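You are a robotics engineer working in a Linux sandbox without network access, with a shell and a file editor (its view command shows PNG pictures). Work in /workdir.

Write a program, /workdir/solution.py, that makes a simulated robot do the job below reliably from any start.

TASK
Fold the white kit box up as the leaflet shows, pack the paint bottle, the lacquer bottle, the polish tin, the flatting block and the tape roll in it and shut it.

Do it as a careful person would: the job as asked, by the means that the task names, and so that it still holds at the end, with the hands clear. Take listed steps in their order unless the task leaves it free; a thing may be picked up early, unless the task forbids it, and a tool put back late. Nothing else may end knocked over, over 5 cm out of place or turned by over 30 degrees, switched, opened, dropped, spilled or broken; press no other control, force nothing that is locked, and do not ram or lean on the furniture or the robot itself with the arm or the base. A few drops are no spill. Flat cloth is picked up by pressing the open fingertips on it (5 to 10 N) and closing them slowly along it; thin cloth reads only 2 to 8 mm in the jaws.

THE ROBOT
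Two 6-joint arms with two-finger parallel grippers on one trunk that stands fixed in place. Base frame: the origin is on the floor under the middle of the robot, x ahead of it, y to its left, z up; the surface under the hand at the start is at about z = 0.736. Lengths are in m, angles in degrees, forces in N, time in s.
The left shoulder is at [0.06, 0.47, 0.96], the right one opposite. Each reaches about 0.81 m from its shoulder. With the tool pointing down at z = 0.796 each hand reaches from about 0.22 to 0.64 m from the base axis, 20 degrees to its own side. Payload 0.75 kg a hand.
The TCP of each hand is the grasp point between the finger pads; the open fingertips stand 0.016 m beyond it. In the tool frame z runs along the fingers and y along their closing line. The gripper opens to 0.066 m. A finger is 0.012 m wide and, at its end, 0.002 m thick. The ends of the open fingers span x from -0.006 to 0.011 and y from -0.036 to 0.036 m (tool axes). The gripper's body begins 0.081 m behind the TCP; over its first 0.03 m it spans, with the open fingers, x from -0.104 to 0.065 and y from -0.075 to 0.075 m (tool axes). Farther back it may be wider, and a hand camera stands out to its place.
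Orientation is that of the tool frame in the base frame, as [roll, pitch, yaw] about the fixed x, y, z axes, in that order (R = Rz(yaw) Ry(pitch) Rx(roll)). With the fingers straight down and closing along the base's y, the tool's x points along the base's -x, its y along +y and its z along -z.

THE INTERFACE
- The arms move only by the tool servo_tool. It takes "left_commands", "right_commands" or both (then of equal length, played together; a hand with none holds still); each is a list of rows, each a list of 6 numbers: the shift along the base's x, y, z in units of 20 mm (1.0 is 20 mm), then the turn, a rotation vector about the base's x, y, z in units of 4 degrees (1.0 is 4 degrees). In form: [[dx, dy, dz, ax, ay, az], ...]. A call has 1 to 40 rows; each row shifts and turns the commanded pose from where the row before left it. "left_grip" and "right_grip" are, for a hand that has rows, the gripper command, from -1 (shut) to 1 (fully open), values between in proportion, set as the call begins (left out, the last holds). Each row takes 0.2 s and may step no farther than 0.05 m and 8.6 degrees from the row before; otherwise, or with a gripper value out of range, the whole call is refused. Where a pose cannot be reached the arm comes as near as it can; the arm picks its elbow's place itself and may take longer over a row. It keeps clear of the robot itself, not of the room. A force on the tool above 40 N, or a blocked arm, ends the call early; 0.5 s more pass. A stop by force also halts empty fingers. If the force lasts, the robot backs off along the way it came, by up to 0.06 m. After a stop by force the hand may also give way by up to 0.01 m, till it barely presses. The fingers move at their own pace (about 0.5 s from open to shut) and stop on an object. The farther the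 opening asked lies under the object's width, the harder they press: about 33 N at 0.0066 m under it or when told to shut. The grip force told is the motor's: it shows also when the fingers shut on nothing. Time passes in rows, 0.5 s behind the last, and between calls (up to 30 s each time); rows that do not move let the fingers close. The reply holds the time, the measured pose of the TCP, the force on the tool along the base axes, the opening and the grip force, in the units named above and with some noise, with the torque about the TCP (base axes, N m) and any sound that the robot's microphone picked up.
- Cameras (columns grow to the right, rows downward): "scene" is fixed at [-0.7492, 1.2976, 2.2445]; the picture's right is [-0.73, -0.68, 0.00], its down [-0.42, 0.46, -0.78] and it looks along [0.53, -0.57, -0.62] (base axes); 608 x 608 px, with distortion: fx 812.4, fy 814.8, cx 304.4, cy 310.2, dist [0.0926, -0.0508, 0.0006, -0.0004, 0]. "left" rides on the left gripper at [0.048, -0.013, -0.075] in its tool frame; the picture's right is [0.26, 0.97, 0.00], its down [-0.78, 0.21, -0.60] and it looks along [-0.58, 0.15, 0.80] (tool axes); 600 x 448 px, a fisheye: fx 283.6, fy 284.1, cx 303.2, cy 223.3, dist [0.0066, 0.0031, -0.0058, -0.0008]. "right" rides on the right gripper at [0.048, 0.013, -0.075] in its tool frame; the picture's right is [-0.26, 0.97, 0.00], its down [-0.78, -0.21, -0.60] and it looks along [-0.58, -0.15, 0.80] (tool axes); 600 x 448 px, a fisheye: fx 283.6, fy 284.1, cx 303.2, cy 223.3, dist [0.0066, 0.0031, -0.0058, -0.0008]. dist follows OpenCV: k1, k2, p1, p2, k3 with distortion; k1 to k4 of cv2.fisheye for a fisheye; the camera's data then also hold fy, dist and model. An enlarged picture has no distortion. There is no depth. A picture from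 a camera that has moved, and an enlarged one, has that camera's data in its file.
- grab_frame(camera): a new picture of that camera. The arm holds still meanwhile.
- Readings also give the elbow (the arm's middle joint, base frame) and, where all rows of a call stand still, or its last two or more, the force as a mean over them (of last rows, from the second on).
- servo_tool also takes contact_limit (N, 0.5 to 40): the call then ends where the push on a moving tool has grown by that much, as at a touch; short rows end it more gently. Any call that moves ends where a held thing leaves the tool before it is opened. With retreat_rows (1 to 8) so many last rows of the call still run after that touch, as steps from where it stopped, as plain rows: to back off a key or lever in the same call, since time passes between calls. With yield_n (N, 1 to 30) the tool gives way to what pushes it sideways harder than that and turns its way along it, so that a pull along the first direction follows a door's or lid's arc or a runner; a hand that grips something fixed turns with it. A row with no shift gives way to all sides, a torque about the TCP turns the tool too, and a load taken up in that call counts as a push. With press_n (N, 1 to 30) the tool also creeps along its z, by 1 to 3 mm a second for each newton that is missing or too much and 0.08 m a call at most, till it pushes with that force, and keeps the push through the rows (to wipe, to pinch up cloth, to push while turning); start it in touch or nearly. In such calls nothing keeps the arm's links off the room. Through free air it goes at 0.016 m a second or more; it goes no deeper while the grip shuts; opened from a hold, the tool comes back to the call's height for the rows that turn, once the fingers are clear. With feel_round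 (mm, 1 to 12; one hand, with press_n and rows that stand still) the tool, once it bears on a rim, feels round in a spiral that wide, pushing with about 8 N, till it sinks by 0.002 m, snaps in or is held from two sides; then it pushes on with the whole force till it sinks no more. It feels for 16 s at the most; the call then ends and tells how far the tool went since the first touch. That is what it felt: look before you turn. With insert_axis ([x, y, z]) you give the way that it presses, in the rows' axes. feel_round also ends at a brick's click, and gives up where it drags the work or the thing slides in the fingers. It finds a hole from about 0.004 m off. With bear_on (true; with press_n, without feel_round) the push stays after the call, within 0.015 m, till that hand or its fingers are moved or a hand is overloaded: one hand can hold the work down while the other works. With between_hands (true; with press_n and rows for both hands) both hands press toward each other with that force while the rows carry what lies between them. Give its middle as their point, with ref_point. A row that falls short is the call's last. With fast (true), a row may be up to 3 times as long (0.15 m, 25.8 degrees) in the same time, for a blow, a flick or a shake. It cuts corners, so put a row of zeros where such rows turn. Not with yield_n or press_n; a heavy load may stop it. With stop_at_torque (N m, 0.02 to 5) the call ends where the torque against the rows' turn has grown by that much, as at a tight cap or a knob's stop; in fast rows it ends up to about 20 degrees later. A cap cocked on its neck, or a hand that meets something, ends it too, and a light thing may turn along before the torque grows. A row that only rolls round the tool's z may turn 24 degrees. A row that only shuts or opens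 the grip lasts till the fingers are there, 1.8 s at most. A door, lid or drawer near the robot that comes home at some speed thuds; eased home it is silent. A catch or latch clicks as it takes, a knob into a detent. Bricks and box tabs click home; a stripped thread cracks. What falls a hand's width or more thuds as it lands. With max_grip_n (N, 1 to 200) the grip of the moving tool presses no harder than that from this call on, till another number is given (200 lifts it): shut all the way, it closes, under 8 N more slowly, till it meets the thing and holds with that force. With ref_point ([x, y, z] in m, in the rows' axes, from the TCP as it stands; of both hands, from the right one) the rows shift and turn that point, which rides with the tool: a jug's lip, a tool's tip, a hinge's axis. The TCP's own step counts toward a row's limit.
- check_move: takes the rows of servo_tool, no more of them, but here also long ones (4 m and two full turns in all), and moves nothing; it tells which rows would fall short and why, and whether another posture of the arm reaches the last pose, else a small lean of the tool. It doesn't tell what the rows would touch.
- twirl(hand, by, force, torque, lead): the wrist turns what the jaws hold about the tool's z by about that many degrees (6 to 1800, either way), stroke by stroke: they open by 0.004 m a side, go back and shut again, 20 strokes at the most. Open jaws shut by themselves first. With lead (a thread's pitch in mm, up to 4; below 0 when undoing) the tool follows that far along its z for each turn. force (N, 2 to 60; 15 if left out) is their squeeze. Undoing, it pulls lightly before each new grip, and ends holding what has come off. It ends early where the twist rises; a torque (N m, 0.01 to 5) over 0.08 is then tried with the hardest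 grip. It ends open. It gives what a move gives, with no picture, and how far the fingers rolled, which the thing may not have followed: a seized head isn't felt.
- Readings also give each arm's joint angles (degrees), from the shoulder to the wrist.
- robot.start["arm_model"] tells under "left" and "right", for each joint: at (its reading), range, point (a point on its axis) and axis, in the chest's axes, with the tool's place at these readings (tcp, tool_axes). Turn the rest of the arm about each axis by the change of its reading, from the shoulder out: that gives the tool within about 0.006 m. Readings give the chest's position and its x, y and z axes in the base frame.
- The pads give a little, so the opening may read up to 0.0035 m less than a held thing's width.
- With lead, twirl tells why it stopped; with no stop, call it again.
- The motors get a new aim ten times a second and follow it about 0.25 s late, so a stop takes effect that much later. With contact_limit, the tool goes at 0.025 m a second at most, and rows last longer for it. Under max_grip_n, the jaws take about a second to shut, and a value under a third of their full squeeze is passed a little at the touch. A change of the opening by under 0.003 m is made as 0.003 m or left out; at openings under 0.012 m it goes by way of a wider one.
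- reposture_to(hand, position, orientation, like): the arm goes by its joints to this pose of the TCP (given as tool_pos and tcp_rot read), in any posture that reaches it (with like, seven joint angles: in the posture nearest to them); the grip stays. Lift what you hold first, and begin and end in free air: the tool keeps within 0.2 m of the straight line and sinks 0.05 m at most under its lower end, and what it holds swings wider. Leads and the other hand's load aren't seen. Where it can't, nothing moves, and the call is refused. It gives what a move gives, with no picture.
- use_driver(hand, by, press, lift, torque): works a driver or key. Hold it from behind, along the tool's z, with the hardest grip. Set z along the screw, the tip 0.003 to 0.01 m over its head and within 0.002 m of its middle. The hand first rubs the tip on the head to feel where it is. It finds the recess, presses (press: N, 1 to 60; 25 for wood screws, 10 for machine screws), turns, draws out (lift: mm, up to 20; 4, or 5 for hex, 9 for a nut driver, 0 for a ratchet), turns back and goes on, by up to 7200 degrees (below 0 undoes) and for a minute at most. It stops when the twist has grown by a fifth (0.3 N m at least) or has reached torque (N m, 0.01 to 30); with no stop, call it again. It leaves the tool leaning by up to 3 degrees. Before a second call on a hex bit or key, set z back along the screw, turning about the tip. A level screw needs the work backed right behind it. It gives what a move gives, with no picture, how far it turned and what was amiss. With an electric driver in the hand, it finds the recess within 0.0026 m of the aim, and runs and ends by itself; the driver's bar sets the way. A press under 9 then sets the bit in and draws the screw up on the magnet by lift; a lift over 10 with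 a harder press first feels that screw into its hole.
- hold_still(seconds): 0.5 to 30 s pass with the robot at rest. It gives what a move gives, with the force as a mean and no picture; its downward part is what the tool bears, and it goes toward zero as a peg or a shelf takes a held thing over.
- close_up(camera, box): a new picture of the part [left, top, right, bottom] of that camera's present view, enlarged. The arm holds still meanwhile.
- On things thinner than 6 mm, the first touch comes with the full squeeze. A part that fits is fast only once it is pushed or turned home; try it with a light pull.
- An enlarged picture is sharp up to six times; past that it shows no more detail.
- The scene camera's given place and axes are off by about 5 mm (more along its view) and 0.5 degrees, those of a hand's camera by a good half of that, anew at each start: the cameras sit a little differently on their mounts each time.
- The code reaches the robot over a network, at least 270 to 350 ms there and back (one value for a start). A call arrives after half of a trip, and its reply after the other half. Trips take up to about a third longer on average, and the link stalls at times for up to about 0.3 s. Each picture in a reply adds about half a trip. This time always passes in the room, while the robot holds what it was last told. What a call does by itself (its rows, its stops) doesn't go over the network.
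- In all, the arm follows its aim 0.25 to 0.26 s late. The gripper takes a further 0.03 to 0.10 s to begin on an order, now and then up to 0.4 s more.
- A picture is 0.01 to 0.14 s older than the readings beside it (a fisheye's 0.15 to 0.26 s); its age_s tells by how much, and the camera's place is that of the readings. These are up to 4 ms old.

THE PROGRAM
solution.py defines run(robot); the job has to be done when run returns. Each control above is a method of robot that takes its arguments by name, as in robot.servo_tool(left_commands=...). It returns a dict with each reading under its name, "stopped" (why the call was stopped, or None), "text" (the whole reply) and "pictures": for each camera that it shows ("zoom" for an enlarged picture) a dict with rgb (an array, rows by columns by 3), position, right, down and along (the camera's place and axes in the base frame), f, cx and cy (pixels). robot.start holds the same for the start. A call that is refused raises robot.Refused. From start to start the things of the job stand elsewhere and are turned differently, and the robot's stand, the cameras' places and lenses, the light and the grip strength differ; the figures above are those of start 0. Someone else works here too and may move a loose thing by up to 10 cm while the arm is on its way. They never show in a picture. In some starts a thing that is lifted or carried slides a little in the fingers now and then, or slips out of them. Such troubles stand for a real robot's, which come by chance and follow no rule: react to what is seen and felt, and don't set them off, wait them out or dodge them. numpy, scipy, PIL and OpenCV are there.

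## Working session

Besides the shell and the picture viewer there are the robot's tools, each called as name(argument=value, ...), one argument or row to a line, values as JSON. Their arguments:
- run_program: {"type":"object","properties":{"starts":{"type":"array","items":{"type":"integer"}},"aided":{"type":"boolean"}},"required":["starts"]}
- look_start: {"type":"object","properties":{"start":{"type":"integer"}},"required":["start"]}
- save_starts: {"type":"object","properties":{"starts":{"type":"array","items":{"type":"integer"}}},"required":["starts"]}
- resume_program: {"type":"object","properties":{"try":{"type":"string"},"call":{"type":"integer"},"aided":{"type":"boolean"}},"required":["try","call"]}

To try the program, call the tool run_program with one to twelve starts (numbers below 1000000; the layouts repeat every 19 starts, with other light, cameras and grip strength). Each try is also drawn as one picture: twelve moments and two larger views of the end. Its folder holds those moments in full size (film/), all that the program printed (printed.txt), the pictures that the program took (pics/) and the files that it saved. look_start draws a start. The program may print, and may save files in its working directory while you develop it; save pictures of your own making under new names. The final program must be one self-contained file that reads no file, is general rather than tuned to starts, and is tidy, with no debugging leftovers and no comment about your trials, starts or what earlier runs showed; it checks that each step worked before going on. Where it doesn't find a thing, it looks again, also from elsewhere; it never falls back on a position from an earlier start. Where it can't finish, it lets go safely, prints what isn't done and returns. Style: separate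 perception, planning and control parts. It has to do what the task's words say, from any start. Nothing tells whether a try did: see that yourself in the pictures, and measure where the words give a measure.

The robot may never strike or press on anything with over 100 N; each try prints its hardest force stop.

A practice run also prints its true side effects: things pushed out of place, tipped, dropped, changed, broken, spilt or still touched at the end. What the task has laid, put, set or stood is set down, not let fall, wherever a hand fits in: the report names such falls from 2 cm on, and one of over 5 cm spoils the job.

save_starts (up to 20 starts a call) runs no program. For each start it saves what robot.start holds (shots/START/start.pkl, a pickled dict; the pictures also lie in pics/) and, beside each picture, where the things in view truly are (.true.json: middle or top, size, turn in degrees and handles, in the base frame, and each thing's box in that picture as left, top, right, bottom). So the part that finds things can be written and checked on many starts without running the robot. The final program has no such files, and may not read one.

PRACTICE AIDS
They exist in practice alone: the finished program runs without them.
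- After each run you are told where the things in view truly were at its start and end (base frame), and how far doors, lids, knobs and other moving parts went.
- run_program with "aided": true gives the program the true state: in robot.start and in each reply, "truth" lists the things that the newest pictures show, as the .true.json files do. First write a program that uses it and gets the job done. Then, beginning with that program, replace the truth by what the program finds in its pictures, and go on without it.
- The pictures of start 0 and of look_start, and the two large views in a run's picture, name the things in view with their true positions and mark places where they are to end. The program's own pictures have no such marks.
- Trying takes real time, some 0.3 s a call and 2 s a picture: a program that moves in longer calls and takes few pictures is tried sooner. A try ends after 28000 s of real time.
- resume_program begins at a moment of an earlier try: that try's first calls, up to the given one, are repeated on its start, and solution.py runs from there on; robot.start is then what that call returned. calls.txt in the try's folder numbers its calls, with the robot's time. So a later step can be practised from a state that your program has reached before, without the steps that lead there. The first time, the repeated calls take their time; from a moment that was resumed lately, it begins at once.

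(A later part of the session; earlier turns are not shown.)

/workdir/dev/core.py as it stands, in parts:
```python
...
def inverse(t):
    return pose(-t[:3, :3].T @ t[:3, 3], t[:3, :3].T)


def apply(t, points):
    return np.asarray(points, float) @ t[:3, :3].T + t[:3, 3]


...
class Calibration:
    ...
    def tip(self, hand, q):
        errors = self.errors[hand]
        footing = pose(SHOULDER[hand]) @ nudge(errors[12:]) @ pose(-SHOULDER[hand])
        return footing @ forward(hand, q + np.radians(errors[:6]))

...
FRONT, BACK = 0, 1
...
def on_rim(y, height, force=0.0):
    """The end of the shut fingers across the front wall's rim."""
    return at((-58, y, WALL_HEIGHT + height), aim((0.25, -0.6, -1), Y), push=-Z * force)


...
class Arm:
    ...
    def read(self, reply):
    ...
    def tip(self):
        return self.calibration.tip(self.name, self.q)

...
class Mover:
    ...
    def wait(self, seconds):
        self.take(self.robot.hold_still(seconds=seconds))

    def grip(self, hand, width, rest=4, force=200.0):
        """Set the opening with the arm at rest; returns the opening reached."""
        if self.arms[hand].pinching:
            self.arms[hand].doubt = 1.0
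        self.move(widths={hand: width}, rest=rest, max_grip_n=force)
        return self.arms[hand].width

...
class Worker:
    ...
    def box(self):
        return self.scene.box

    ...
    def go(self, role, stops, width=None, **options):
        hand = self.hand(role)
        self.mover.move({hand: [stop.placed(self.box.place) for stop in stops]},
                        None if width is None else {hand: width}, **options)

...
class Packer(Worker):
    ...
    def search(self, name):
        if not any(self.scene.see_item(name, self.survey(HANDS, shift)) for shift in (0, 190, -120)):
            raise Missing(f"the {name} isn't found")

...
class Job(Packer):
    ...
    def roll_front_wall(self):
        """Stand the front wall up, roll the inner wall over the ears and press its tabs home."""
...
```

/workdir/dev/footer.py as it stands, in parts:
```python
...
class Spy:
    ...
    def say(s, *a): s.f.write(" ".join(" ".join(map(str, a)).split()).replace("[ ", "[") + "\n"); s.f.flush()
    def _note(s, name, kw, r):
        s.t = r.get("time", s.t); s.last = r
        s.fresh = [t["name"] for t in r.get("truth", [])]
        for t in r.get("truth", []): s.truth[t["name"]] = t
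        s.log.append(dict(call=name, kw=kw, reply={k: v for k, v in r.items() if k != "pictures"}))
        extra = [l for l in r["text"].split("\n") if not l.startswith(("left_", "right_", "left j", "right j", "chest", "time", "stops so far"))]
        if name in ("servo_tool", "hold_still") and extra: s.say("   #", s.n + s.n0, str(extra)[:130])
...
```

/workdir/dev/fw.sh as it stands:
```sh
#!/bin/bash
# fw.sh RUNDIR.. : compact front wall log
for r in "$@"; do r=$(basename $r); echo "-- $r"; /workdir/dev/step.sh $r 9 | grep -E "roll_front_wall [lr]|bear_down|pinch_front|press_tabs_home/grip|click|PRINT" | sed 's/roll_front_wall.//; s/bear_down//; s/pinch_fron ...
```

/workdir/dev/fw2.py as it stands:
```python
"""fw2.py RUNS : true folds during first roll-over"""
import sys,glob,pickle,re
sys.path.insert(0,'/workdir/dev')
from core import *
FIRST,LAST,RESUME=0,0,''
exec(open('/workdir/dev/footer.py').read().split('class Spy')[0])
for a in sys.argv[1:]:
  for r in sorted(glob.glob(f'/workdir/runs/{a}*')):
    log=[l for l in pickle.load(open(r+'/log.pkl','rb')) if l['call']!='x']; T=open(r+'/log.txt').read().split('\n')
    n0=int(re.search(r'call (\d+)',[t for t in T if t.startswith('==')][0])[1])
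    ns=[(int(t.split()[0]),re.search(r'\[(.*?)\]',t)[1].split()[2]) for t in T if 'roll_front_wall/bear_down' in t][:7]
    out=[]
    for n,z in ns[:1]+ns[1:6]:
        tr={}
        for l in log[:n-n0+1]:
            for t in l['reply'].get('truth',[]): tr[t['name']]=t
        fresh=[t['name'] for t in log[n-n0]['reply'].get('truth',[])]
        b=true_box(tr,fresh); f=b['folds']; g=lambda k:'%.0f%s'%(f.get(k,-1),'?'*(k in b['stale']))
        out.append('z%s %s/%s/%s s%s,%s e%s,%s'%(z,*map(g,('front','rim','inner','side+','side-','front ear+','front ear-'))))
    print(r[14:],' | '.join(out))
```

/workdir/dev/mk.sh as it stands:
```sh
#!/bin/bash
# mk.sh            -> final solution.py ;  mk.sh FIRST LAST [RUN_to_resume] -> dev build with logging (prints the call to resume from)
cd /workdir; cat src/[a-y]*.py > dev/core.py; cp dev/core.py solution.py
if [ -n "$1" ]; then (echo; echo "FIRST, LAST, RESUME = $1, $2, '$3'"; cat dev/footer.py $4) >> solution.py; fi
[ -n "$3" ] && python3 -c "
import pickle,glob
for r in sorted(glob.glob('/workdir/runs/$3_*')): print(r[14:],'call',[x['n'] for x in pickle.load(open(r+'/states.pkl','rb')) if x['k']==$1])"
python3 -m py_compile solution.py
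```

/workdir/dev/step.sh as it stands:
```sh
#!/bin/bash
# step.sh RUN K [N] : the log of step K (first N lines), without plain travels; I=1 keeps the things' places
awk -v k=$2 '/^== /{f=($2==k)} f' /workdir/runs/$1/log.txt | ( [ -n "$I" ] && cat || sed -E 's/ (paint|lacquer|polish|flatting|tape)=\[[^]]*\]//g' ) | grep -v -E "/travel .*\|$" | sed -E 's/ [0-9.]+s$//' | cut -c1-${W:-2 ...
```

```bash
cd /workdir && python3 dev/fw2.py 100; dev/fw.sh runs/100_start{75,80,86,90,88,95}
```

```text
100_start75 z76 55/40/9 s82,82 e88,90? | z74 78/39/9 s82,82 e88,90? | z61 91/46/12 s82,82 e96,90? | z48 89/64/17 s84,84 e96,90? | z36 91/64/49 s86,86 e96,90? | z23 88/96/45 s90,90 e90,90?
100_start80 z74 58/32/9 s82,82 e90,90? | z74 84/30/8 s82,82 e90,90? | z60 91/43/13 s82,82 e98,90? | z49 90/63/16 s84,84 e98,90? | z34 89/96/16 s90,90 e92,90? | z28 89/97/34 s90,90 e90,90?
100_start86 z76 60/30/9 s82,83 e89,92? | z74 84/29/8 s82,83 e89,92? | z60 92/42/13 s81,83 e101,92? | z48 91/53/28 s82,83 e98,92? | z41 91/56/49 s85,86 e98,92? | z25 88/85/57 s89,89 e89,92?
100_start87 z74 59/33/7 s81,83 e89,90? | z74 84/30/6 s81,83 e89,90? | z61 92/44/11 s81,83 e102,90? | z50 92/58/17 s83,83 e102,90? | z44 91/54/42 s84,84 e101,90? | z27 87/65/74 s87,87 e89,90?
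100_start88 z76 60/32/7 s81,83 e90,89? | z74 84/30/6 s81,83 e90,89? | z61 92/44/11 s81,83 e98,89? | z50 91/58/19 s83,83 e99,89? | z36 91/57/58 s85,85 e95,89? | z25 88/63/76 s86,87 e89,89?
100_start89 z74 59/31/10 s82,82 e90,89? | z74 83/29/8 s82,82 e90,89? | z60 92/41/13 s82,82 e103,89? | z50 92/54/21 s82,82 e101,89? | z44 91/55/40 s84,84 e101,89? | z28 86/56/81 s87,87 e89,89?
100_start90 z77 61/30/7 s82,84 e90,90? | z74 83/29/7 s82,84 e90,90 | z61 91/44/11 s82,83 e97,99 | z49 90/64/14 s84,84 e98,97 | z35 89/96/12 s90,90 e92,92 | z28 88/97/33 s90,90 e90,90
100_start91 z74 57/35/8 s80,80 e89,91? | z74 82/32/7 s80,80 e89,91? | z60 92/44/11 s80,80 e104,91? | z51 92/53/19 s81,81 e105,91? | z47 92/51/37 s83,83 e106,91? | z47 92/47/49 s84,84 e105,91?
100_start92 z74 58/32/8 s82,82 e89,89? | z74 85/29/6 s82,82 e89,89? | z59 92/45/11 s82,81 e101,89? | z49 92/48/32 s82,82 e99,89? | z40 91/42/66 s84,83 e97,89? | z34 90/45/85 s85,85 e92,89?
100_start93 z78 60/28/8 s80,81 e89,90? | z75 84/27/7 s80,81 e89,90? | z63 93/38/11 s80,81 e106,90? | z52 92/55/14 s81,81 e105,90? | z47 92/48/42 s82,82 e105,90? | z47 92/42/55 s83,83 e103,90?
100_start94 z76 57/35/9 s81,82 e90,90? | z74 80/35/9 s81,82 e90,90? | z61 91/44/12 s81,82 e97,90? | z49 88/58/25 s83,83 e94,90? | z36 90/60/54 s85,85 e95,90? | z23 88/83/58 s89,89 e89,90?
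100_start95 z73 58/34/9 s82,82 e89,90? | z74 82/32/8 s82,82 e89,90? | z60 91/44/13 s82,82 e97,90? | z50 91/59/18 s83,83 e99,90? | z40 91/55/48 s85,85 e97,90? | z30 89/58/74 s86,86 e92,90?
-- 100_start75
[-132 78] e[-4 -1] Fz-8 w0 f39 r40 i9;[-136 76] e[-1 1] Fz2 w65 f55;[-101 74] e[-3 -2] Fz2 w65 f78;[-76 61] e[1 2] Fz5 w66 f91 r46 i12;[-69 48] e[2 3] Fz8 w47 f89 r64 i17;[-73 36] e[0 2] Fz9 w38 f91 i49;[-75 23] e[-1 -5] Fz1 w30 f88 r96 i45;[-77 24] e[0 3] Fz4 w23 i54;[-79 22] e[3 5] Fz9 w20 i62;P[-79 22] e[3 5] Fz7 w19 i66;P[-78 22] e[4 5] Fz1 w27 r93 i60;P[-79 22] e[3 5] Fz2 w19 i66;P[-79 22] e[3 5] Fz1 w28 i60;P[-79 23] e[3 6] Fz1 w18 i67;P[-78 22] e[4 5] Fz1 w30 i58;P[-79 22] e[3 5] Fz2 w18 i67;P[-79 22] e[3 5] Fz1 w32 r91 i59;P[-79 22] e[3 5] Fz1 w18 i70;P[-79 22] e[3 5] Fz1 w32 r90 i61;P[-79 22] e[3 5] Fz1 w18 r92 i70;P[-80 23] e[2 6] Fz1 w34 r89 i61;P[-80 23] e[2 6] Fz1 w18 r91 i71;P[-80 23] e[2 6] Fz2 w34 r88 i62;P[-80 23] e[2 6] Fz1 w17 i74;P[-80 23] e[2 6] Fz1 w36 r86 i63;P[-80 23] e[2 6] Fz2 w17 r88 i75;P[-80 23] e[2 6] Fz1 w36 r85 i63;P[-80 23] e[2 6] Fz1 w17 r87 i76;P[-80 23] e[2 6] Fz1 w36 r84 i65;PRINT lock the front wall: the inner wall doesn't fold down;
-- 100_start80
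[-132 77] e[-4 -2] Fz-8 w0 f38 r37 i11;[-138 74] e[-3 -1] Fz2 w66 f58 r32 i9;[-101 74] e[-3 -2] Fz2 w66 f84 r30;[-79 60] e[-3 2] Fz7 w66 f91 r43 i13;[-70 49] e[2 3] Fz10 w48 r63 i16;[-72 34] e[1 0] Fz7 w38 f89 r96;[-73 28] e[1 1] Fz2 w32 i34;[-75 26] e[2 5] Fz6 w25 i51;[-77 26] e[5 9] Fz11 w18 i64;P[-77 25] e[5 8] Fz10 w18;P[-76 25] e[6 8] Fz1 w26 r95 i56;P[-77 26] e[5 9] Fz0 w18 r96 i64;P[-77 26] e[5 9] Fz1 w28 i56;P[-77 26] e[5 9] Fz0 w18 i64;P[-77 26] e[5 9] Fz1 w30 r94 i55;P[-77 26] e[5 9] Fz1 w18 i65;P[-75 26] e[7 9] Fz1 w32 i54;P[-76 25] e[6 8] Fz2 w18 r96 i63;P[-75 25] e[7 8] Fz1 w32 r93 i54;P[-76 26] e[6 9] Fz2 w18 r95 i65;P[-76 26] e[6 9] Fz1 w34 r92 i54;P[-76 26] e[6 9] Fz0 w18 r95 i65;P[-76 26] e[6 9] Fz1 w34 r92 i55;P[-76 26] e[6 9] Fz0 w18 r95 i65;P[-74 26] e[8 9] Fz1 w36 r90 i53;P[-76 26] e[6 9] Fz2 w18 r94 i66 ;P[-75 26] e[7 9] Fz1 w36 r91 i54;P[-76 26] e[6 9] Fz0 w18 r95 i65;P[-76 26] e[6 9] Fz1 w36 r92 i54;PRINT lock the front wall: the inner wall doesn't fold down;
-- 100_start86
[-131 79] e[-3 0] Fz-7 w0 f42 r34 i10;[-138 76] e[-2 2] Fz0 w66 f60 r30 i9;[-101 74] e[-3 -2] Fz3 w66 f84;[-80 60] e[-3 1] Fz6 w66 f92 r42 i13;[-71 48] e[0 3] Fz9 w48 r53 i28;[-70 41] e[3 6] Fz12 w38 r56 i49;[-74 25] e[0 -3] Fz6 w30 f88 r85 i57;[-77 15] e[0 -6] Fz5 w23 r96 i64;[-77 16] e[5 -1] Fz9 w22;P[-77 16] e[5 -1] Fz10 w21 r94 i67;P[-76 16] e[6 -1] Fz1 w26 i64;P[-77 16] e[5 -1] Fz2 w20 i69;P[-76 16] e[6 -1] Fz0 w28 r91 i65;P[-77 16] e[5 -1] Fz2 w20 i73;P[-76 16] e[6 -1] Fz0 w30 r88 i67;P[-77 15] e[5 -2] Fz2 w19 r86 i78;P[-76 16] e[6 -1] Fz0 w32 i70;P[-77 16] e[5 -1] Fz4 w18 f90 r80 i86 ;P[-77 16] e[5 -1] Fz1 w32 f88 r78 i79;P[-78 15] e[4 -2] Fz4 w14 f90 r71 i100;P[-81 15] e[1 -2] Fz1 w34 i108;P[-81 15] e[1 -2] Fz3 w8;# 252 ['heard: click, click'];T[-80 15] e[2 -2] Fz0 w13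 r90 i90;T[-80 15] e[2 -2] Fz0 w8;
-- 100_start90
[-130 80] e[-2 1] Fz-6 w0 f41 r37 i10;[-137 77] e[-1 3] Fz-3 w66 f61 r30 i7;[-102 74] e[-4 -1] Fz2 w66 f83;[-78 61] e[-2 1] Fz4 w66 f91 r44 i11;[-69 49] e[2 3] Fz8 w48 r64 i14;[-72 35] e[1 0] Fz6 w38 f89 r96 i12;[-73 28] e[1 1] Fz2 w32 i33;[-75 26] e[2 5] Fz5 w24 i51;[-78 25] e[4 8] Fz6 w18 i62;P[-78 25] e[4 8] Fz8 w18 i64;P[-78 23] e[4 6] Fz6 w26 i58;P[-78 22] e[4 5] Fz5 w18 r94 i67;P[-78 21] e[4 4] Fz4 w29 i60;P[-78 21] e[4 4] Fz7 w18 i69;P[-79 21] e[3 4] Fz5 w31 r91 i63;P[-79 20] e[3 3] Fz5 w18 r88 i75;P[-79 18] e[3 1] Fz4 w32 i67;P[-79 18] e[3 1] Fz5 w17 r84 i82;P[-80 18] e[2 1] Fz4 w32 i74;P[-80 17] e[2 0] Fz6 w16 r78 i90;P[-80 17] e[2 0] Fz4 w34 i78;P[-80 17] e[2 0] Fz4 w13 f90 r71 i102;P[-81 17] e[1 0] Fz3 w34 i109;P[-82 17] e[0 0] Fz3 w8;# 293 ['heard: click, click'];T[-83 16] e[-1 -1] Fz3 w13 r90 i90;T[-83 16] e[-1 -1] Fz1 w8 ;
-- 100_start88
[-131 78] e[-3 -1] Fz-8 w0 f41 r37 i9;[-137 76] e[-1 1] Fz-4 w66 f60 r32 i7;[-102 74] e[-4 -1] Fz3 w66 f84 r30;[-80 61] e[-3 2] Fz6 w66 f92 r44 i11;[-71 50] e[1 4] Fz10 w48 r58 i19;[-72 36] e[1 2] Fz9 w37 i58;[-74 25] e[0 -3] Fz1 w33 f88 r63 i76;[-76 24] e[1 4] Fz7 w23 r60 i94;[-82 19] e[0 2] Fz4 w21 f89 i110;P[-82 18] e[0 1] Fz8 w8 i119;T[-83 18] e[-1 1] Fz3 w14 r70 i105;T[-84 17] e[-2 0] Fz4 w8 r71 i109;# 282 ['heard: click, click'];T[-85 17] e[-3 0] Fz4 w13 r81 i98;T[-85 16] e[-3 -1] Fz4 w8 ;
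-- 100_start95
[-131 75] e[-3 -4] Fz-8 w0 f39 r38 i11;[-137 73] e[-2 -2] Fz-1 w65 f58 r34 i9;[-100 74] e[-3 -2] Fz3 w65 f82 r32;[-77 60] e[-1 2] Fz5 w66 f91 r44 i13;[-69 50] e[2 4] Fz10 w47 r59 i18;[-70 40] e[3 6] Fz11 w38 r55 i48;[-73 30] e[1 3] Fz4 w32 f89 r58 i74;[-75 28] e[2 7] Fz9 w23 r61 i89 ;[-81 19] e[1 2] Fz5 w22 i107;P[-82 19] e[0 2] Fz8 w8 i117;T[-83 18] e[-1 1] Fz-1 w13 r69 i110;T[-83 18] e[-1 1] Fz0 w8 r71;# 237 ['heard: click, click'];T[-83 18] e[-1 1] Fz0 w13 r80 i99;T[-83 18] e[-1 1] Fz0 w8;
```

```bash
cd /workdir && cat > dev/sh.py <<'E'
"""sh.py RUNS: back/lid/flap/box y after each move of the first shut attempt"""
import sys,glob,re
for a in sys.argv[1:]:
  for r in sorted(glob.glob(f'/workdir/runs/{a}*')):
    L=open(r+'/log.txt').read().split('\n'); k=0; last={}; out=[]; y=None
    for l in L:
        if l.startswith('=='):
            k=l.split()[1]
            if k=='21': out.append('flap%s y%s'%(last.get('flap'),y))
        if '|' in l:
            new=dict(re.findall(r'([a-z+-]+)=(-?\d+)',l.split('|')[1])); last.update(new)
            m=re.search(r'box=\[\d+ (-?\d+)',l); y=m[1] if m else y
            if k=='21' and re.search('fold_lid_over |tuck_flap_in',l): out.append('%s/%s/%s %s'%(last.get('back'),last.get('lid'),new.get('flap',''),y))
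    print(r[14:17],r[23:],' | '.join(out[:1]+out[4:10]))
E
python3 dev/sh.py 092 097 100
```

```text
092 50 flap52 y-42 | 90/53/ -44 | 90/51/ -48 | 90/51/ -48 | 90/51/ -48 | 90/64/ -48 | 90/86/94 -50
092 51 flap52 y-35 | 90/50/ -40 | 90/48/ -43 | 90/48/ -43 | 90/48/ -43 | 90/64/ -43 | 90/84/94 -43
092 52 flap53 y-39 | 90/53/ -43 | 90/49/ -47 | 90/49/ -47 | 90/49/ -47 | 90/63/ -47 | 90/84/94 -59
092 53 flap52 y-37 | 90/50/ -40 | 90/48/ -43 | 90/48/ -43 | 90/48/ -43 | 90/64/ -43 | 90/86/93 -45
092 54 flap52 y-46 | 89/53/ -48 | 89/51/ -52 | 89/51/ -52 | 89/51/ -52 | 89/64/ -52 | 89/84/94 -64
092 55 flap51 y-46 | 90/49/ -50 | 90/49/ -53 | 90/49/ -53 | 90/49/ -53 | 90/63/ -53 | 90/85/94 -57
092 56 flap52 y-37 | 90/53/ -39 | 90/50/ -43 | 90/50/ -43 | 90/50/ -43 | 90/64/ -43 | 90/86/93 -43
092 57 flap47 y-38 | 90/52/ -42 | 90/50/ -45 | 90/50/ -45 | 90/50/ -45 | 90/65/ -45 | 90/85/94 -50
092 58 flap53 y-41 | 90/50/ -45 | 90/46/ -50 | 90/46/ -50 | 90/46/ -50 | 90/64/ -50 | 90/84/94 -60
092 59 
092 60 flap52 y-41 | 91/53/ -45 | 91/51/ -48 | 91/51/ -48 | 91/51/ -48 | 91/64/ -48 | 91/84/95 -58
092 61 flap47 y-40 | 90/56/ -40 | 90/52/ -46 | 90/52/ -46 | 90/52/ -46 | 90/64/ -46 | 90/84/95 -59
097 62 flap53 y-38 | 89/52/ -41 | 89/48/ -45 | 89/48/ -45 | 89/48/ -45 | 89/64/ -45 | 89/86/93 -58
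097 63 flap53 y-38 | 90/51/ -42 | 90/49/ -45 | 90/49/ -45 | 90/49/ -45 | 90/64/ -45 | 90/85/94 -54
097 64 flap53 y40 | 89/51/ 44 | 89/48/ 48 | 89/48/ 48 | 89/48/ 48 | 89/64/ 48 | 89/86/93 54
097 65 
097 66 flap52 y-40 | 90/52/ -43 | 90/48/ -48 | 90/48/ -48 | 90/48/ -48 | 90/63/ -48 | 90/86/94 -48
097 67 flap52 y-41 | 90/54/ -44 | 90/50/ -48 | 90/50/ -48 | 90/50/ -48 | 90/64/ -48 | 90/86/94 -61
097 68 flap52 y-42 | 90/50/ -45 | 90/47/ -50 | 90/47/ -50 | 90/47/ -50 | 90/64/ -50 | 90/85/94 -53
097 69 flap52 y-40 | 90/53/ -43 | 90/49/ -48 | 90/49/ -48 | 90/49/ -48 | 90/64/ -48 | 90/86/94 -48
097 70 flap52 y-36 | 90/49/ -40 | 90/46/ -43 | 90/46/ -43 | 90/46/ -43 | 90/63/ -43 | 90/83/95 -54
097 71 flap52 y-39 | 91/53/ -42 | 91/51/ -46 | 91/51/ -46 | 91/51/ -46 | 91/64/ -46 | 91/86/93 -46
097 72 flap52 y-37 | 89/51/ -37 | 89/47/ -43 | 89/47/ -43 | 89/47/ -43 | 89/64/ -43 | 89/86/93 -43
097 78 flap52 y-43 | 90/51/ -46 | 90/48/ -51 | 90/48/ -51 | 90/48/ -51 | 90/64/ -51 | 90/85/94 -56
100 75 flap53 y-37 | 91/52/ -41 | 91/49/ -44 | 91/49/ -44 | 91/49/ -44 | 91/63/ -44 | 91/85/94 -44
100 80 flap52 y-36 | 90/51/ -39 | 90/48/ -44 | 90/48/ -44 | 90/48/ -44 | 90/64/ -44 | 90/85/94 -48
100 86 flap53 y-41 | 90/48/ -45 | 90/44/ -51 | 90/44/ -51 | 90/44/ -51 | 90/64/ -51 | 90/87/92 -51
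100 87 flap52 y-42 | 90/53/ -44 | 90/50/ -48 | 90/50/ -48 | 90/50/ -48 | 90/64/ -48 | 90/85/94 -48
100 88 flap47 y-39 | 90/51/ -42 | 90/48/ -47 | 90/48/ -47 | 90/48/ -47 | 90/64/ -47 | 90/86/93 -50
100 89 flap53 y-37 | 90/52/ -39 | 90/50/ -43 | 90/50/ -43 | 90/50/ -43 | 90/64/ -43 | 90/85/94 -46
100 90 flap52 y-40 | 90/52/ -43 | 90/49/ -47 | 90/49/ -47 | 90/49/ -49 | 90/63/ -49 | 90/86/94 -51
100 91 flap44 y-41 | 90/45/ -45 | 90/34/ -55 | 90/34/ -55 | 90/27/52 -58 | 84/67/23 -58 | 86/74/6 -36
100 92 flap53 y-43 | 91/51/ -50 | 91/48/ -53 | 91/48/ -53 | 91/48/ -53 | 91/64/ -53 | 91/86/93 -55
100 93 flap53 y-49 | 90/50/ -51 | 90/48/ -56 | 90/48/ -56 | 90/48/ -56 | 90/63/ -56 | 90/85/94 -61
100 94 flap53 y-39 | 90/50/ -42 | 90/48/ -46 | 90/48/ -46 | 90/48/ -46 | 90/64/ -46 | 90/86/94 -58
100 95 flap53 y-40 | 89/51/ -42 | 89/48/ -46 | 89/48/ -46 | 89/48/ -46 | 89/64/ -46 | 89/84/95 -59
```

```bash
cd /workdir && cat src/d_control.py; cat src/b4_scene.py; cat dev/pic.py
```

```text
# ============================================================== control

GIVE = np.radians([0.3, 0.48, 0.25, 0, 0, 0])  # a joint's lag for each N m of its motor
STIFFNESS = np.array([130, 265, 227, 100, 150, 50])  # N m a radian, against what the tip touches
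LAG_RISING = np.radians([0.1, 0.95, 0.38, 0.1, 0.1, 0.1])  # how far a joint trails its aim
LAG_FALLING = np.radians([0.1, 1.5, 0.42, 0.1, 0.1, 0.1])


class Arm:
    """What is known of one arm: readings, the last command, and how both differ from the truth."""

    def __init__(self, name, reply, calibration):
        self.name, self.calibration = name, calibration
        self.read(reply)
        self.command = forward(name, self.q - sag(name, self.q))
        self.lead = np.zeros(6)
        self.planned = self.q.copy()
        self.goal = Stop(self.tip)
        self.doubt = 1.0  # of the command

    def read(self, reply):
        get = lambda key: np.array(reply[f"{self.name}_{key}"], float)
        axes = Rotation.from_euler("xyz", get("tcp_rot"), degrees=True).as_matrix()
        self.reading = pose(get("tool_pos") * 1000, axes) @ TIP
        self.q = joints_for(self.name, self.reading)
        self.force = get("mean force" if f"{self.name}_mean force" in reply else "ft_force")
        self.width = float(get("width")) * 1000
        self.pinching = self.width > 1 and get("grip_force") > 4

    @property
    def tip(self):
        return self.calibration.tip(self.name, self.q)

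    def solve(self, tip):
        """The joint readings at which the tip truly has this pose."""
        q = joints_for(self.name, tip)
        for _ in range(2):
            q = joints_for(self.name, tip @ inverse(self.calibration.tip(self.name, q)) @ forward(self.name, q))
        return q

    def learn_drift(self):
        """In free air, the motors' torque tells where their aim really lies."""
        _, points, axes = chain(self.name, self.q)
        lag = -GIVE * (np.cross(axes, points[4] - points) @ self.force) / 1000
        self.lead[1:3] = lag[1:3]
        self.command = blend(self.command, forward(self.name, self.q + self.lead - sag(self.name, self.q)), self.doubt)
        self.doubt = max(0.3, self.doubt / 2)
        self.planned = self.q.copy()

    def restart(self):
        """After a stop, the robot takes its commands from where it stands."""
        self.command, self.goal, self.planned, self.doubt = self.reading, Stop(self.tip), self.q.copy(), 1.0

    def rest_of(self, way):
        return way[np.argmin([np.linalg.norm(gap(self.tip, stop.tip)[0]) for stop in way]):]

    def command_for(self, tip, push):
        """The pose to command so that the tip, held back by friction, arrives here and pushes with this force."""
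        q = self.solve(tip)
        _, points, axes = chain(self.name, q)
        q = q + np.cross(axes, tip[:3, 3] - points) @ push / 1000 / STIFFNESS
        step = q - self.planned
        share = np.clip(np.abs(step) / np.radians(0.1), 0, 1)
        self.lead += share * (np.where(step > 0, LAG_RISING, -LAG_FALLING) - self.lead)
        self.planned = q
        margin = np.radians(0.5)
        return forward(self.name, np.clip(q + self.lead - sag(self.name, q), JOINT_LOW + margin, JOINT_HIGH - margin))


class Trouble(Exception):
    """A move was cut short, or a check failed."""


class Slip(Trouble):
    """Something has left the fingers."""


class Overload(Trouble):
    """The tool has met too much resistance."""


class Missing(Trouble):
    """A thing isn't found, or can't be reached where it is."""


def check(condition, complaint):
    if not condition:
        raise Trouble(complaint)


class Mover:
    """Turns stops into servo rows, and keeps the readings."""

    def __init__(self, robot, calibration):
        self.robot = robot
        self.arms = {hand: Arm(hand, robot.start, calibration) for hand in HANDS}
        self.clicks = 0

    def move(self, ways=None, widths=None, speed=120.0, rest=1, free=False, **options):
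        """Lead each hand through its stops, in step with the other one; free says that they end in free air."""
        ways, widths = ways or {}, widths or {}
        carrying = any(self.arms[hand].pinching for hand in ways.keys() - widths.keys())
        pressing = {hand: [arm.goal] for hand, arm in self.arms.items() if hand not in ways and arm.goal.push.any()}
        for again in range(4):
            try:
                if again and pressing:
                    self.play(pressing, {}, 40, 1)
                self.play(ways, widths, speed, rest, **options)
                break
            except Slip:  # card that is only pushed may leave the fingers without harm
                if carrying or again == 3:
                    raise
                ways = {hand: self.arms[hand].rest_of(way) for hand, way in ways.items()}
        for hand in ways if free else []:
            self.arms[hand].learn_drift()

    def play(self, ways, widths, speed, rest, **options):
        rows = []
        for k in range(max(map(len, ways.values()), default=0)):
            rows += self.leg({hand: way[k] for hand, way in ways.items() if k < len(way)}, speed)
        rows += [{}] * rest
        for hand, width in widths.items():
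            options[f"{hand}_grip"] = float(np.clip(2 * width / FULL_OPEN - 1, -1, 1))
        while rows:
            commands = {f"{hand}_commands": [row.get(hand, [0.0] * 6) for row in rows[:40]] for hand in ways | widths}
            rows = rows[self.servo(**commands, **options):]

    def servo(self, **arguments):
        """Returns how many rows are done with: the robot ends a call at a row that falls short."""
        try:
            reply = self.robot.servo_tool(**arguments)
        except self.robot.Refused as refusal:
            self.stopped(str(refusal))
        self.take(reply)
        short = re.search(r"\(row (\d+):.*?short by ([\d.]+) m", reply["text"])
        if short and float(short[2]) > 0.012:
            self.stopped("a pose is out of reach")
        return int(short[1]) if short else 40

    def leg(self, stops, speed):
        starts = {hand: self.arms[hand].goal for hand in stops}
        count = steps_for([gap(starts[hand].tip, stop.tip) for hand, stop in stops.items()], speed * 0.2, 6.5)
        rows = []
        for share in np.arange(1, count + 1) / count:
            rows += self.rows_to({hand: self.arms[hand].command_for(blend(starts[hand].tip, stop.tip, share),
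                                                                    starts[hand].push * (1 - share) + stop.push * share)
                                  for hand, stop in stops.items()})
        for hand, stop in stops.items():
            self.arms[hand].goal = stop
        return rows

    def rows_to(self, commands):
        to_tcp = inverse(TIP)
        gaps = {hand: gap(self.arms[hand].command @ to_tcp, command @ to_tcp) for hand, command in commands.items()}
        count = steps_for(gaps.values(), 49, 8.5)
        for hand, command in commands.items():
            self.arms[hand].command = command
        return [{hand: (np.r_[shift / 20, np.degrees(spin) / 4] / count).tolist()
                 for hand, (shift, spin) in gaps.items()}] * count

    def take(self, reply):
        self.clicks += reply["text"].count("click")
        for arm in self.arms.values():
            arm.read(reply)
        if reply["stopped"]:
            self.stopped(reply["stopped"])

    def stopped(self, reason):
        for arm in self.arms.values():
            arm.restart()
        raise (Slip if "left the tool" in reason else Overload if "force" in reason else Trouble)(reason)

    def wait(self, seconds):
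        self.take(self.robot.hold_still(seconds=seconds))

    def grip(self, hand, width, rest=4, force=200.0):
        """Set the opening with the arm at rest; returns the opening reached."""
        if self.arms[hand].pinching:
            self.arms[hand].doubt = 1.0
        self.move(widths={hand: width}, rest=rest, max_grip_n=force)
        return self.arms[hand].width

    def settle(self, hand):
        arm = self.arms[hand]
        for _ in range(2):
            if np.linalg.norm(gap(arm.tip, arm.goal.tip)[0]) > 2:
                self.move({hand: [arm.goal]}, free=True)

    def travel(self, stops, height, width=None):
        """Lead hands up to a height, across with all joints turning evenly, and down to their stops."""
        def raised(tip):
            return pose(Z * max(height - tip[2, 3], 0)) @ tip

        low = [hand for hand in stops if self.arms[hand].goal.tip[2, 3] < height - 3]
        if low:
            self.move({hand: [Stop(self.arms[hand].tip), Stop(raised(self.arms[hand].tip))] for hand in low}, free=True)
        ways = {}
        for hand, stop in stops.items():
            a, b = joints_for(hand, self.arms[hand].goal.tip), joints_for(hand, raised(stop.tip))
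            between = np.linspace(a, b, int(np.degrees(np.abs(b - a).max()) / 25) + 2)[1:-1]
            ways[hand] = [Stop(raised(forward(hand, q))) for q in between] + [Stop(raised(stop.tip)), stop]
        self.move(ways, {hand: width for hand in stops if width is not None}, speed=160, free=True)

    def view(self, hand):
        view = View(self.robot.grab_frame(camera=hand)["pictures"][hand], hand, self.arms[hand].q)
        view.place = self.arms[hand].calibration.camera(view)
        return view


def steps_for(gaps, length, degrees):
    return int(max(max(np.linalg.norm(shift) / length, np.degrees(np.linalg.norm(spin)) / degrees)
                   for shift, spin in gaps)) + 1
# ============================================================== perception: what is known so far

class Scene:
    """The arms' errors, the box, the things to pack and the table, as last seen."""

    def __init__(self):
        self.calibration = Calibration()
        self.box = None
        self.items = {}
        self.table = None

    def see_blank(self, view):
        """Find the flat blank in this picture and refine the calibration by it."""
        calibration = self.calibration
        view.place = calibration.camera(view)
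        for blank in self.blank_guesses(view):
            camera, spread, fit = fit_camera(view, blank)
            if fit > 0.7:
                moved = calibration.count(view.hand) > 3 and np.linalg.norm((blank.spot - self.box.spot)[:2]) > 20
                if self.box is None or moved:
                    calibration.blanks.append(blank)
                calibration.add(view, blank, camera, spread)
                self.box = calibration.blanks[-1]
                return

    def blank_guesses(self, view):
        if self.box is not None:
            yield search_spot([view], self.box, 50, 8, 7)
        for blank in [self.box] if self.box else [Box((440, 0, 0), ROUGH_TABLE_HEIGHT, side) for side in (1, -1)]:
            yield search_spot([view], search_spot([view], blank, 260, 64, 16), 20, 6, 6)

    def see_box(self, views, searches):
        """Follow the box, trying each list of folds in turn. False if the pictures don't bear the result out."""
        loose = sorted({name for choices in searches for name in choices[0]}
                       | {name for name in ("side+", "side-", "back") if self.box.folds[name] > 10})
        best, best_fit = None, 0.0
        for reach, swing, band in ((10, 3, 2.5), (40, 10, 6), (130, 30, 10)):
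            box = search_spot(views, self.box, reach, swing, band)
            box = fit_box(views, search_spot(views, box, band, band / 2, 2), loose)[0]
            for choices in searches:
                box = search_folds(views, box, choices)
            box, fit = fit_box(views, box, loose)
            if fit > best_fit:
                best, best_fit = box, fit
            if fit > 0.7:
                break
        if best_fit > 0.55:
            self.box = best
        return best_fit > 0.55

    def see_item(self, name, views, reach=None):
        """Find a thing within reach of where it was, or anywhere in the pictures."""
        found = []
        for view in views:
            view.rebalance(self.calibration.tint(view.hand))
            middle = view.eye if reach is None else self.items[name].point
            found.append(find_item(view, KINDS[name], self.ground_under(middle), reach or 400, self.box))
        item = max(found, key=score_of)
        if item.score < (0.5 if reach is None else 0.33):
            return False
        self.items[name] = item._replace(point=self.ground_under(item.point))
        return True

    def ground_under(self, point):
        """The point of the table, or of card that lies on it, under this one."""
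        low = np.r_[point[:2], self.box.height + 4]
        return low - Z * (4 - CARD / 2 if self.box.depth(low, low[None] - Z)[0] < 6 else 4 + CARD / 2)


"""pic.py RUN:N,N RUN:N .. -> /tmp/m.png"""
import sys
sys.path.insert(0,'/workdir/dev')
from lk import *
out=[]
for a in sys.argv[1:]:
    run,ns=a.split(':'); L,files=load_looks(run)
    for n in ns.split(','):
        im=cv2.imread(files[int(n)]); cv2.putText(im,f'{run} {n}',(5,20),0,0.6,(0,0,255),2); out.append(im)
c=3 if len(out)>4 else 2
out+=[out[0]*0]*(-len(out)%c)
cv2.imwrite('/tmp/m.png',np.vstack([np.hstack(out[i:i+c]) for i in range(0,len(out),c)]))
```

```bash
cd /workdir && dev/step.sh 100_start86 2 30; dev/step.sh 097_start66 2 14; for s in 86 88 91 92 95; do grep -E "fold_lid_over l" runs/100_start$s/log.txt | sed -n 3p; done; grep -n "out of reach" runs/100_start80/log.txt | head; dev/step.sh 100_start80 9 200 | tail -32
```

```text
== 2 lay the blank out call 49 t=90
LOOK [51, 52] ok fit [97] [356.7 -68.3 -3. ] d[0.7 2.7 0. ]
54 lay_out r[-2 -110 3] e[-2 0 0] F[2 1 22] w0 |
55 lay_out l[-1 172 2] e[-1 2 -1] F[2 -3 17] w0 |
# 56 ['stopped in row 6 (right hand): the force on the tool passed its limit at 40 N (the readings are from after the stop); the comman
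56 lay_out/slide l[17 179 3] e[0 0 0] F[10 -5 2] w0 r[25 -101 3] e[0 0 0] F[7 4 0] w0 | box=[380 -64 -1 0]
PRINT lay the blank out: stopped in row 6 (right hand): the force on the tool passed its limit at 40 N (the readings are from after the stop); the commanded pose is now the measured one
57 withdraw l[13 186 71] e[1 -7 11] F[8 -10 -5] w0 |
58 withdraw r[23 -111 69] e[3 4 8] F[8 7 -6] w0 |
LOOK [61, 62] ok fit [98] [380.6 -61.1 -1.2] d[0.6 1.9 -0.2]
64 lay_out r[-2 -112 3] e[-2 -2 0] F[4 4 19] w0 | box=[381 -62 -1 0]
65 lay_out l[-2 171 2] e[-2 1 -1] F[3 -3 22] w0 |
66 lay_out/slide l[18 174 2] e[-7 -2 -1] F[-18 13 24] w0 r[25 -106 3] e[-6 -3 0] F[-16 -11 22] w0 | box=[403 -59 0 0]
67 lay_out/slide l[22 175 2] e[-8 -5 -1] F[-16 9 20] w0 r[29 -105 3] e[-5 -2 0] F[-16 -10 22] w0 | box=[407 -58 0 0]
LOOK [70, 71] ok fit [97] [408.8 -55.8 -0.1] d[0.8 2.2 -0.1]
== 2 lay the blank out call 62 t=135
LOOK [64, 65] ok fit [96] [466. -103.6 -6.1] d[-5. -2.6 -0.1]
67 lay_out r[-2 -112 2] e[-2 -2 -1] F[10 4 25] w0 |
68 lay_out l[-2 170 2] e[-2 0 -1] F[1 -2 24] w0 |
69 lay_out/slide l[-85 216 2] e[-1 5 -1] F[13 -9 7] w0 r[-52 -78 3] e[2 -11 0] F[12 0 9] w0 | box=[422 -62 -2 0]
# 70 ['stopped in row 3 (right hand): the force on the tool passed its limit at 47 N (the readings are from after the stop); the comman
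70 lay_out/slide l[-84 215 2] e[0 0 0] F[4 -3 2] w0 r[-51 -76 3] e[0 0 0] F[5 4 0] w0 |
PRINT lay the blank out: stopped in row 3 (right hand): the force on the tool passed its limit at 47 N (the readings are from after the stop); the commanded pose is now the measured one
71 withdraw l[-84 227 70] e[6 -2 10] F[10 -8 -6] w0 |
72 withdraw r[-49 -87 70] e[6 3 9] F[9 8 -7] w0 |
LOOK [75, 76] ok fit [11 97] [417.5 -65.2 -2.7] d[-4.5 -2.2 -0.7]
78 lay_out r[-2 -111 2] e[-2 -1 -1] F[1 -1 17] w0 |
79 lay_out l[-1 171 2] e[-1 1 -1] F[11 -8 23] w0 |
80 lay_out/slide l[-23 183 2] e[-2 3 -1] F[13 -10 7] w0 r[-4 -106 2] e[4 -6 -1] F[-2 -9 16] w0 | box=[417 -58 -1 0]
509 shut/fold_lid_over l[6 73 59] e[6 6 0] F[-9 13 6] w34 | back=90 lid=48 be+=90 box=[428 -45 0 0] lacquer=[414 -71 759 89 0] polish=[471 -83 758 -150 0] flatting=[468 -11 758 90 0]
549 shut/fold_lid_over l[5 73 57] e[5 6 -2] F[-10 14 6] w34 | back=90 lid=51 box=[414 -42 0 0] paint=[354 -69 763 91 0] lacquer=[400 -68 763 90 0] polish=[458 -76 762 -118 0] flatting=[453 -10 762 90 0] tape=[377 -2 761 -31 0]
506 shut/fold_lid_over l[4 75 59] e[4 7 0] F[-10 14 7] w33 | back=90 lid=45 be+=90 be-=90 box=[431 -45 0 0] paint=[372 -72 754 -90 0] lacquer=[419 -72 754 89 0] polish=[473 -74 753 -136 0] flatting=[471 -13 753 91 0] tape=[395 -2 752 -42 0]
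452 shut/fold_lid_over l[4 72 57] e[4 5 -2] F[-8 13 6] w34 | back=91 lid=51 box=[401 -50 -1 0] paint=[339 -70 755 90 0] lacquer=[386 -78 755 89 0] polish=[442 -85 754 -129 0] flatting=[442 -17 754 89 0] tape=[365 -4 753 -51 0]
494 shut/fold_lid_over l[4 72 58] e[4 5 -1] F[-10 15 6] w34 | lid=51 box=[409 -42 0 0] paint=[349 -67 760 91 0] lacquer=[395 -67 760 -90 0] polish=[453 -71 760 -43 0] flatting=[451 -13 759 -90 0] tape=[372 0 758 162 0]
219:# 242 ["right hand out of reach, approached as far as the arm can: row 1 (row 1: the arm can't take that pose from this posture; short b
259:# 285 ["right hand out of reach, approached as far as the arm can: row 1 (row 1: the arm can't take that pose from this posture; short b
LOOK [260, 261] ok fit [83] [410.7 -54.5 1.4] d[-2.3 -4.5 -0.6] front=46(51) inner=42(37) rim=51(56)
263 roll_front_wall/pin l[0 66 4] e[0 2 1] F[9 -6 26] w0 |
LOOK [264] ok fit [69 69 69] [411.5 -51.8 1.5] d[-1.5 -0.8 -0.5]
266 roll_front_wall/bear_down r[58 -116 54] e[0 -2 -1] F[-11 -7 4] w66 | front=52
267 roll_front_wall/bear_down r[59 -90 44] e[1 -2 0] F[-11 -8 4] w66 | front=68 rim=65 inner=40
268 roll_front_wall/bear_down r[59 -78 40] e[1 -6 -3] F[-11 -10 6] w48 | front=75 inner=45 s+=88 fe+=100 s-=88
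# 269 ['stopped in row 2 (right hand): the held thing left the tool; the commanded pose is now the measured one']
271 roll_front_wall/bear_down r[60 -77 34] e[2 -4 0] F[1 -4 6] w36 | front=84 rim=72 inner=51 fe+=92 s-=92
# 272 ['stopped in row 3 (right hand): the held thing left the tool; the commanded pose is now the measured one']
274 roll_front_wall/bear_down r[61 -75 31] e[3 -1 4] F[3 -1 6] w31 | front=88 rim=78 inner=54 s-=88
275 roll_front_wall/bear_down r[61 -77 27] e[3 0 7] F[-12 -11 6] w25 | rim=92 fe+=90
# 276 ['stopped in row 3 (right hand): the held thing left the tool; the commanded pose is now the measured one']
278 roll_front_wall/bear_down r[62 -80 26] e[4 2 9] F[3 1 13] w18 | rim=94 inner=67 s-=90
279 pinch_front_wall/grip r[62 -80 26] e[4 2 9] F[1 -1 12] w18 |
280 pinch_front_wall/grip r[61 -79 26] e[3 3 9] F[-3 -2 1] w26 | rim=92 inner=60
281 pinch_front_wall/grip r[61 -80 26] e[3 2 9] F[0 0 1] w18 | rim=95 inner=65
282 pinch_front_wall/grip r[61 -80 26] e[3 2 9] F[-2 -1 1] w28 | inner=58
283 pinch_front_wall/bear_down r[52 -79 9] e[-6 3 -8] F[0 3 10] w29 | inner=64 s+=90
284 pinch_front_wall/grip r[51 -79 8] e[-7 3 -9] F[0 3 11] w22 | rim=89 inner=74
# 285 ["right hand out of reach, approached as far as the arm can: row 1 (row 1: the arm can't take that pose from this posture; short b
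286 pinch_front_wall/grip r[51 -79 9] e[-7 3 -8] F[1 2 0] w30 | rim=86
287 pinch_front_wall/grip r[52 -81 8] e[-6 1 -9] F[-1 -1 0] w15 | rim=74 inner=98 s+=88
288 pinch_front_wall/grip r[52 -79 8] e[-6 3 -9] F[1 1 1] w32 | inner=86 s-=88 box=[414 -50 3 0]
289 pinch_front_wall/grip r[54 -83 8] e[-4 -1 -9] F[1 -1 1] w9 | front=90 rim=71 inner=109
292 press_tabs_home/settle l[-59 -83 61] e[-1 1 -2] F[1 -3 -6] w0 r[53 -83 9] e[-5 -1 -8] F[3 -1 2] w9 |
293 press_tabs_home/settle l[-59 -84 63] e[-1 0 0] F[4 -10 -7] w0 r[53 -83 9] e[-5 -1 -8] F[3 0 2] w9 |
294 roll_front_wall/press_tabs_home l[-58 -83 54] e[0 1 1] F[4 -7 23] w0 r[53 -82 9] e[-5 0 -8] F[3 0 0] w9 | rim=74 inner=106 box=[415 -48 3 0]
# 295 ['heard: click, click']
295 press_tabs_home/grip l[-58 -81 52] e[0 2 -1] F[8 -16 24] w0 r[52 -81 9] e[-6 1 -8] F[-4 -4 0] w14 | rim=90 inner=89
296 press_tabs_home/grip l[-58 -81 51] e[0 2 -2] F[9 -19 25] w0 r[52 -81 9] e[-6 1 -8] F[-6 -6 0] w9 | rim=92
299 roll_front_wall/grip r[52 -81 9] e[-6 1 -8] F[1 1 0] w66 |
LOOK [302, 303] ok fit [81] [412.9 -51.3 2.8] d[-2.1 -4.3 -0.2] front=89(89) inner=99(89) rim=66(91)
```

```bash
cd /workdir && cat > exp/r1.py <<'E'

def experiment(job, d):
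    old = job.press_tabs_home
    def press_tabs_home():
        ok = old()
        hand = job.hand(FRONT); m = job.mover
        y = apply(inverse(job.box.place), m.arms[job.hand(BACK)].goal.tip[:3, 3])[1]
        d.say("EXTRA")
        for w in (18, 0, 18): m.grip(hand, w)
        d.say("WAIT"); m.wait(6); m.grip(hand, 18)
        d.say("HARDER"); job.go(BACK, [on_rim(y, 0, 26)], speed=30)
        for w in (0, 18): m.grip(hand, w)
        d.say("INWARD"); job.go(BACK, [on_rim(y + 3, 0, 26)], speed=30)
        for w in (0, 18): m.grip(hand, w)
        return ok
    job.press_tabs_home = press_tabs_home
    job.roll_front_wall()
E
dev/mk.sh 9 9 100 exp/r1.py
```

```text
100_start75 call [188]
100_start80 call [189]
100_start86 call [197]
100_start87 call [209]
100_start88 call [230]
100_start89 call [205]
100_start90 call [233]
100_start91 call [185]
100_start92 call [166]
100_start93 call [210]
100_start94 call [188]
100_start95 call [188]
```

resume_program(
  try="100_start95",
  call=188,
  aided=true,
)

```text
start 95: the program ran to its end; ended at 579 s after 71 calls; force stops 0; side effects: none; picture: runs/101_start95/film.png
truly, at the start (base frame, m): white kit box middle [0.404, -0.024, 0.748], turned -7.0 degrees; paint bottle middle [0.253, -0.343, 0.757], turned 104.0 degrees; white kit box inside top [0.404, -0.022, 0.749], turned -7.0 degrees; lacquer bottle middle [0.412, -0.33, 0.757], turned -64.0 degrees; polish tin middle [0.555, -0.292, 0.756], turned 45.0 degrees; flatting block middle [0.302, 0.375, 0.756], turned -122.0 degrees; tape roll middle [0.514, 0.416, 0.755], turned -108.0 degrees; white kit box left back ear middle [0.297, 0.102, 0.748], turned to 0.0 degrees (shut 90.0, open 0.0); white kit box back wall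 middle [0.418, 0.088, 0.748], turned to -0.0 degrees (shut 90.0, open 0.0); white kit box left side middle [0.283, -0.009, 0.748], turned to 0.0 degrees (shut 90.0, open 0.0); white kit box left lid wing middle [0.321, 0.211, 0.748], turned to 0.0 degrees (shut 90.0, open 0.0); white kit box lid middle [0.431, 0.194, 0.748], turned to 0.0 degrees (shut 90.0, open 0.0); white kit box right back ear middle [0.539, 0.072, 0.748], turned to 0.0 degrees (shut 90.0, open 0.0); white kit box left front ear middle [0.269, -0.12, 0.748], turned to -0.0 degrees (shut 90.0, open 0.0); white kit box wall top middle [0.387, -0.164, 0.748], turned to -0.0 degrees (shut 90.0, open 0.0); white kit box inner wall middle [0.383, -0.192, 0.748], turned to -0.0 degrees (shut 90.0, open 0.0)
truly, at the end (base frame, m): white kit box middle [0.409, -0.05, 0.748], turned -1.0 degrees; paint bottle middle [0.253, -0.343, 0.757], turned 104.0 degrees; white kit box inside top [0.409, -0.049, 0.75], turned -1.0 degrees; lacquer bottle middle [0.409, -0.37, 0.757], turned -65.0 degrees; polish tin middle [0.555, -0.292, 0.756], turned 45.0 degrees; flatting block middle [0.302, 0.375, 0.756], turned -122.0 degrees; tape roll middle [0.514, 0.416, 0.755], turned -108.0 degrees; white kit box wall top middle [0.408, -0.134, 0.799], turned to 87.7 degrees (shut 90.0, open 0.0); white kit box front wall middle [0.408, -0.137, 0.774], turned to 89.4 degrees (shut 90.0, open 0.0); white kit box inner wall middle [0.408, -0.13, 0.774], turned to 91.5 degrees (shut 90.0, open 0.0); white kit box back wall middle [0.411, 0.062, 0.748], turned to -0.0 degrees (shut 90.0, open 0.0); white kit box left back ear middle [0.342, 0.034, 0.774], turned to 89.3 degrees (shut 90.0, open 0.0); white kit box right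 back ear middle [0.479, 0.033, 0.774], turned to 88.7 degrees (shut 90.0, open 0.0); white kit box lid middle [0.412, 0.169, 0.748], turned to -0.0 degrees (shut 90.0, open 0.0); white kit box left lid wing middle [0.3, 0.174, 0.748], turned to 0.1 degrees (shut 90.0, open 0.0); white kit box right lid wing middle [0.524, 0.171, 0.748], turned to 0.1 degrees (shut 90.0, open 0.0)
truly, parts that move: white kit box left back ear turns from 90 (shut) to 0 (open) degrees: 0 at the start, -7.9 to 149.6 on the way, 89.3 at the end; white kit box back wall turns from 90 (shut) to 0 (open) degrees: -0 at the start, -0.4 to -0 on the way, -0 at the end; white kit box left side turns from 90 (shut) to 0 (open) degrees: 0 at the start, 0 to 143.2 on the way, 89.4 at the end; white kit box left lid wing turns from 90 (shut) to 0 (open) degrees: 0 at the start, 0 to 0.1 on the way, 0.1 at the end; white kit box lid turns from 90 (shut) to 0 (open) degrees: 0 at the start, 0 to 0 on the way, -0 at the end; white kit box right back ear turns from 90 (shut) to 0 (open) degrees: 0 at the start, -6.1 to 148.9 on the way, 88.7 at the end; white kit box left front ear turns from 90 (shut) to 0 (open) degrees: -0 at the start, -19.7 to 150.3 on the way, 89.6 at the end; white kit box wall top turns from 90 (shut) to 0 (open) degrees: -0 at the start, -0 to 90 on the way, 87.7 at the end
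```

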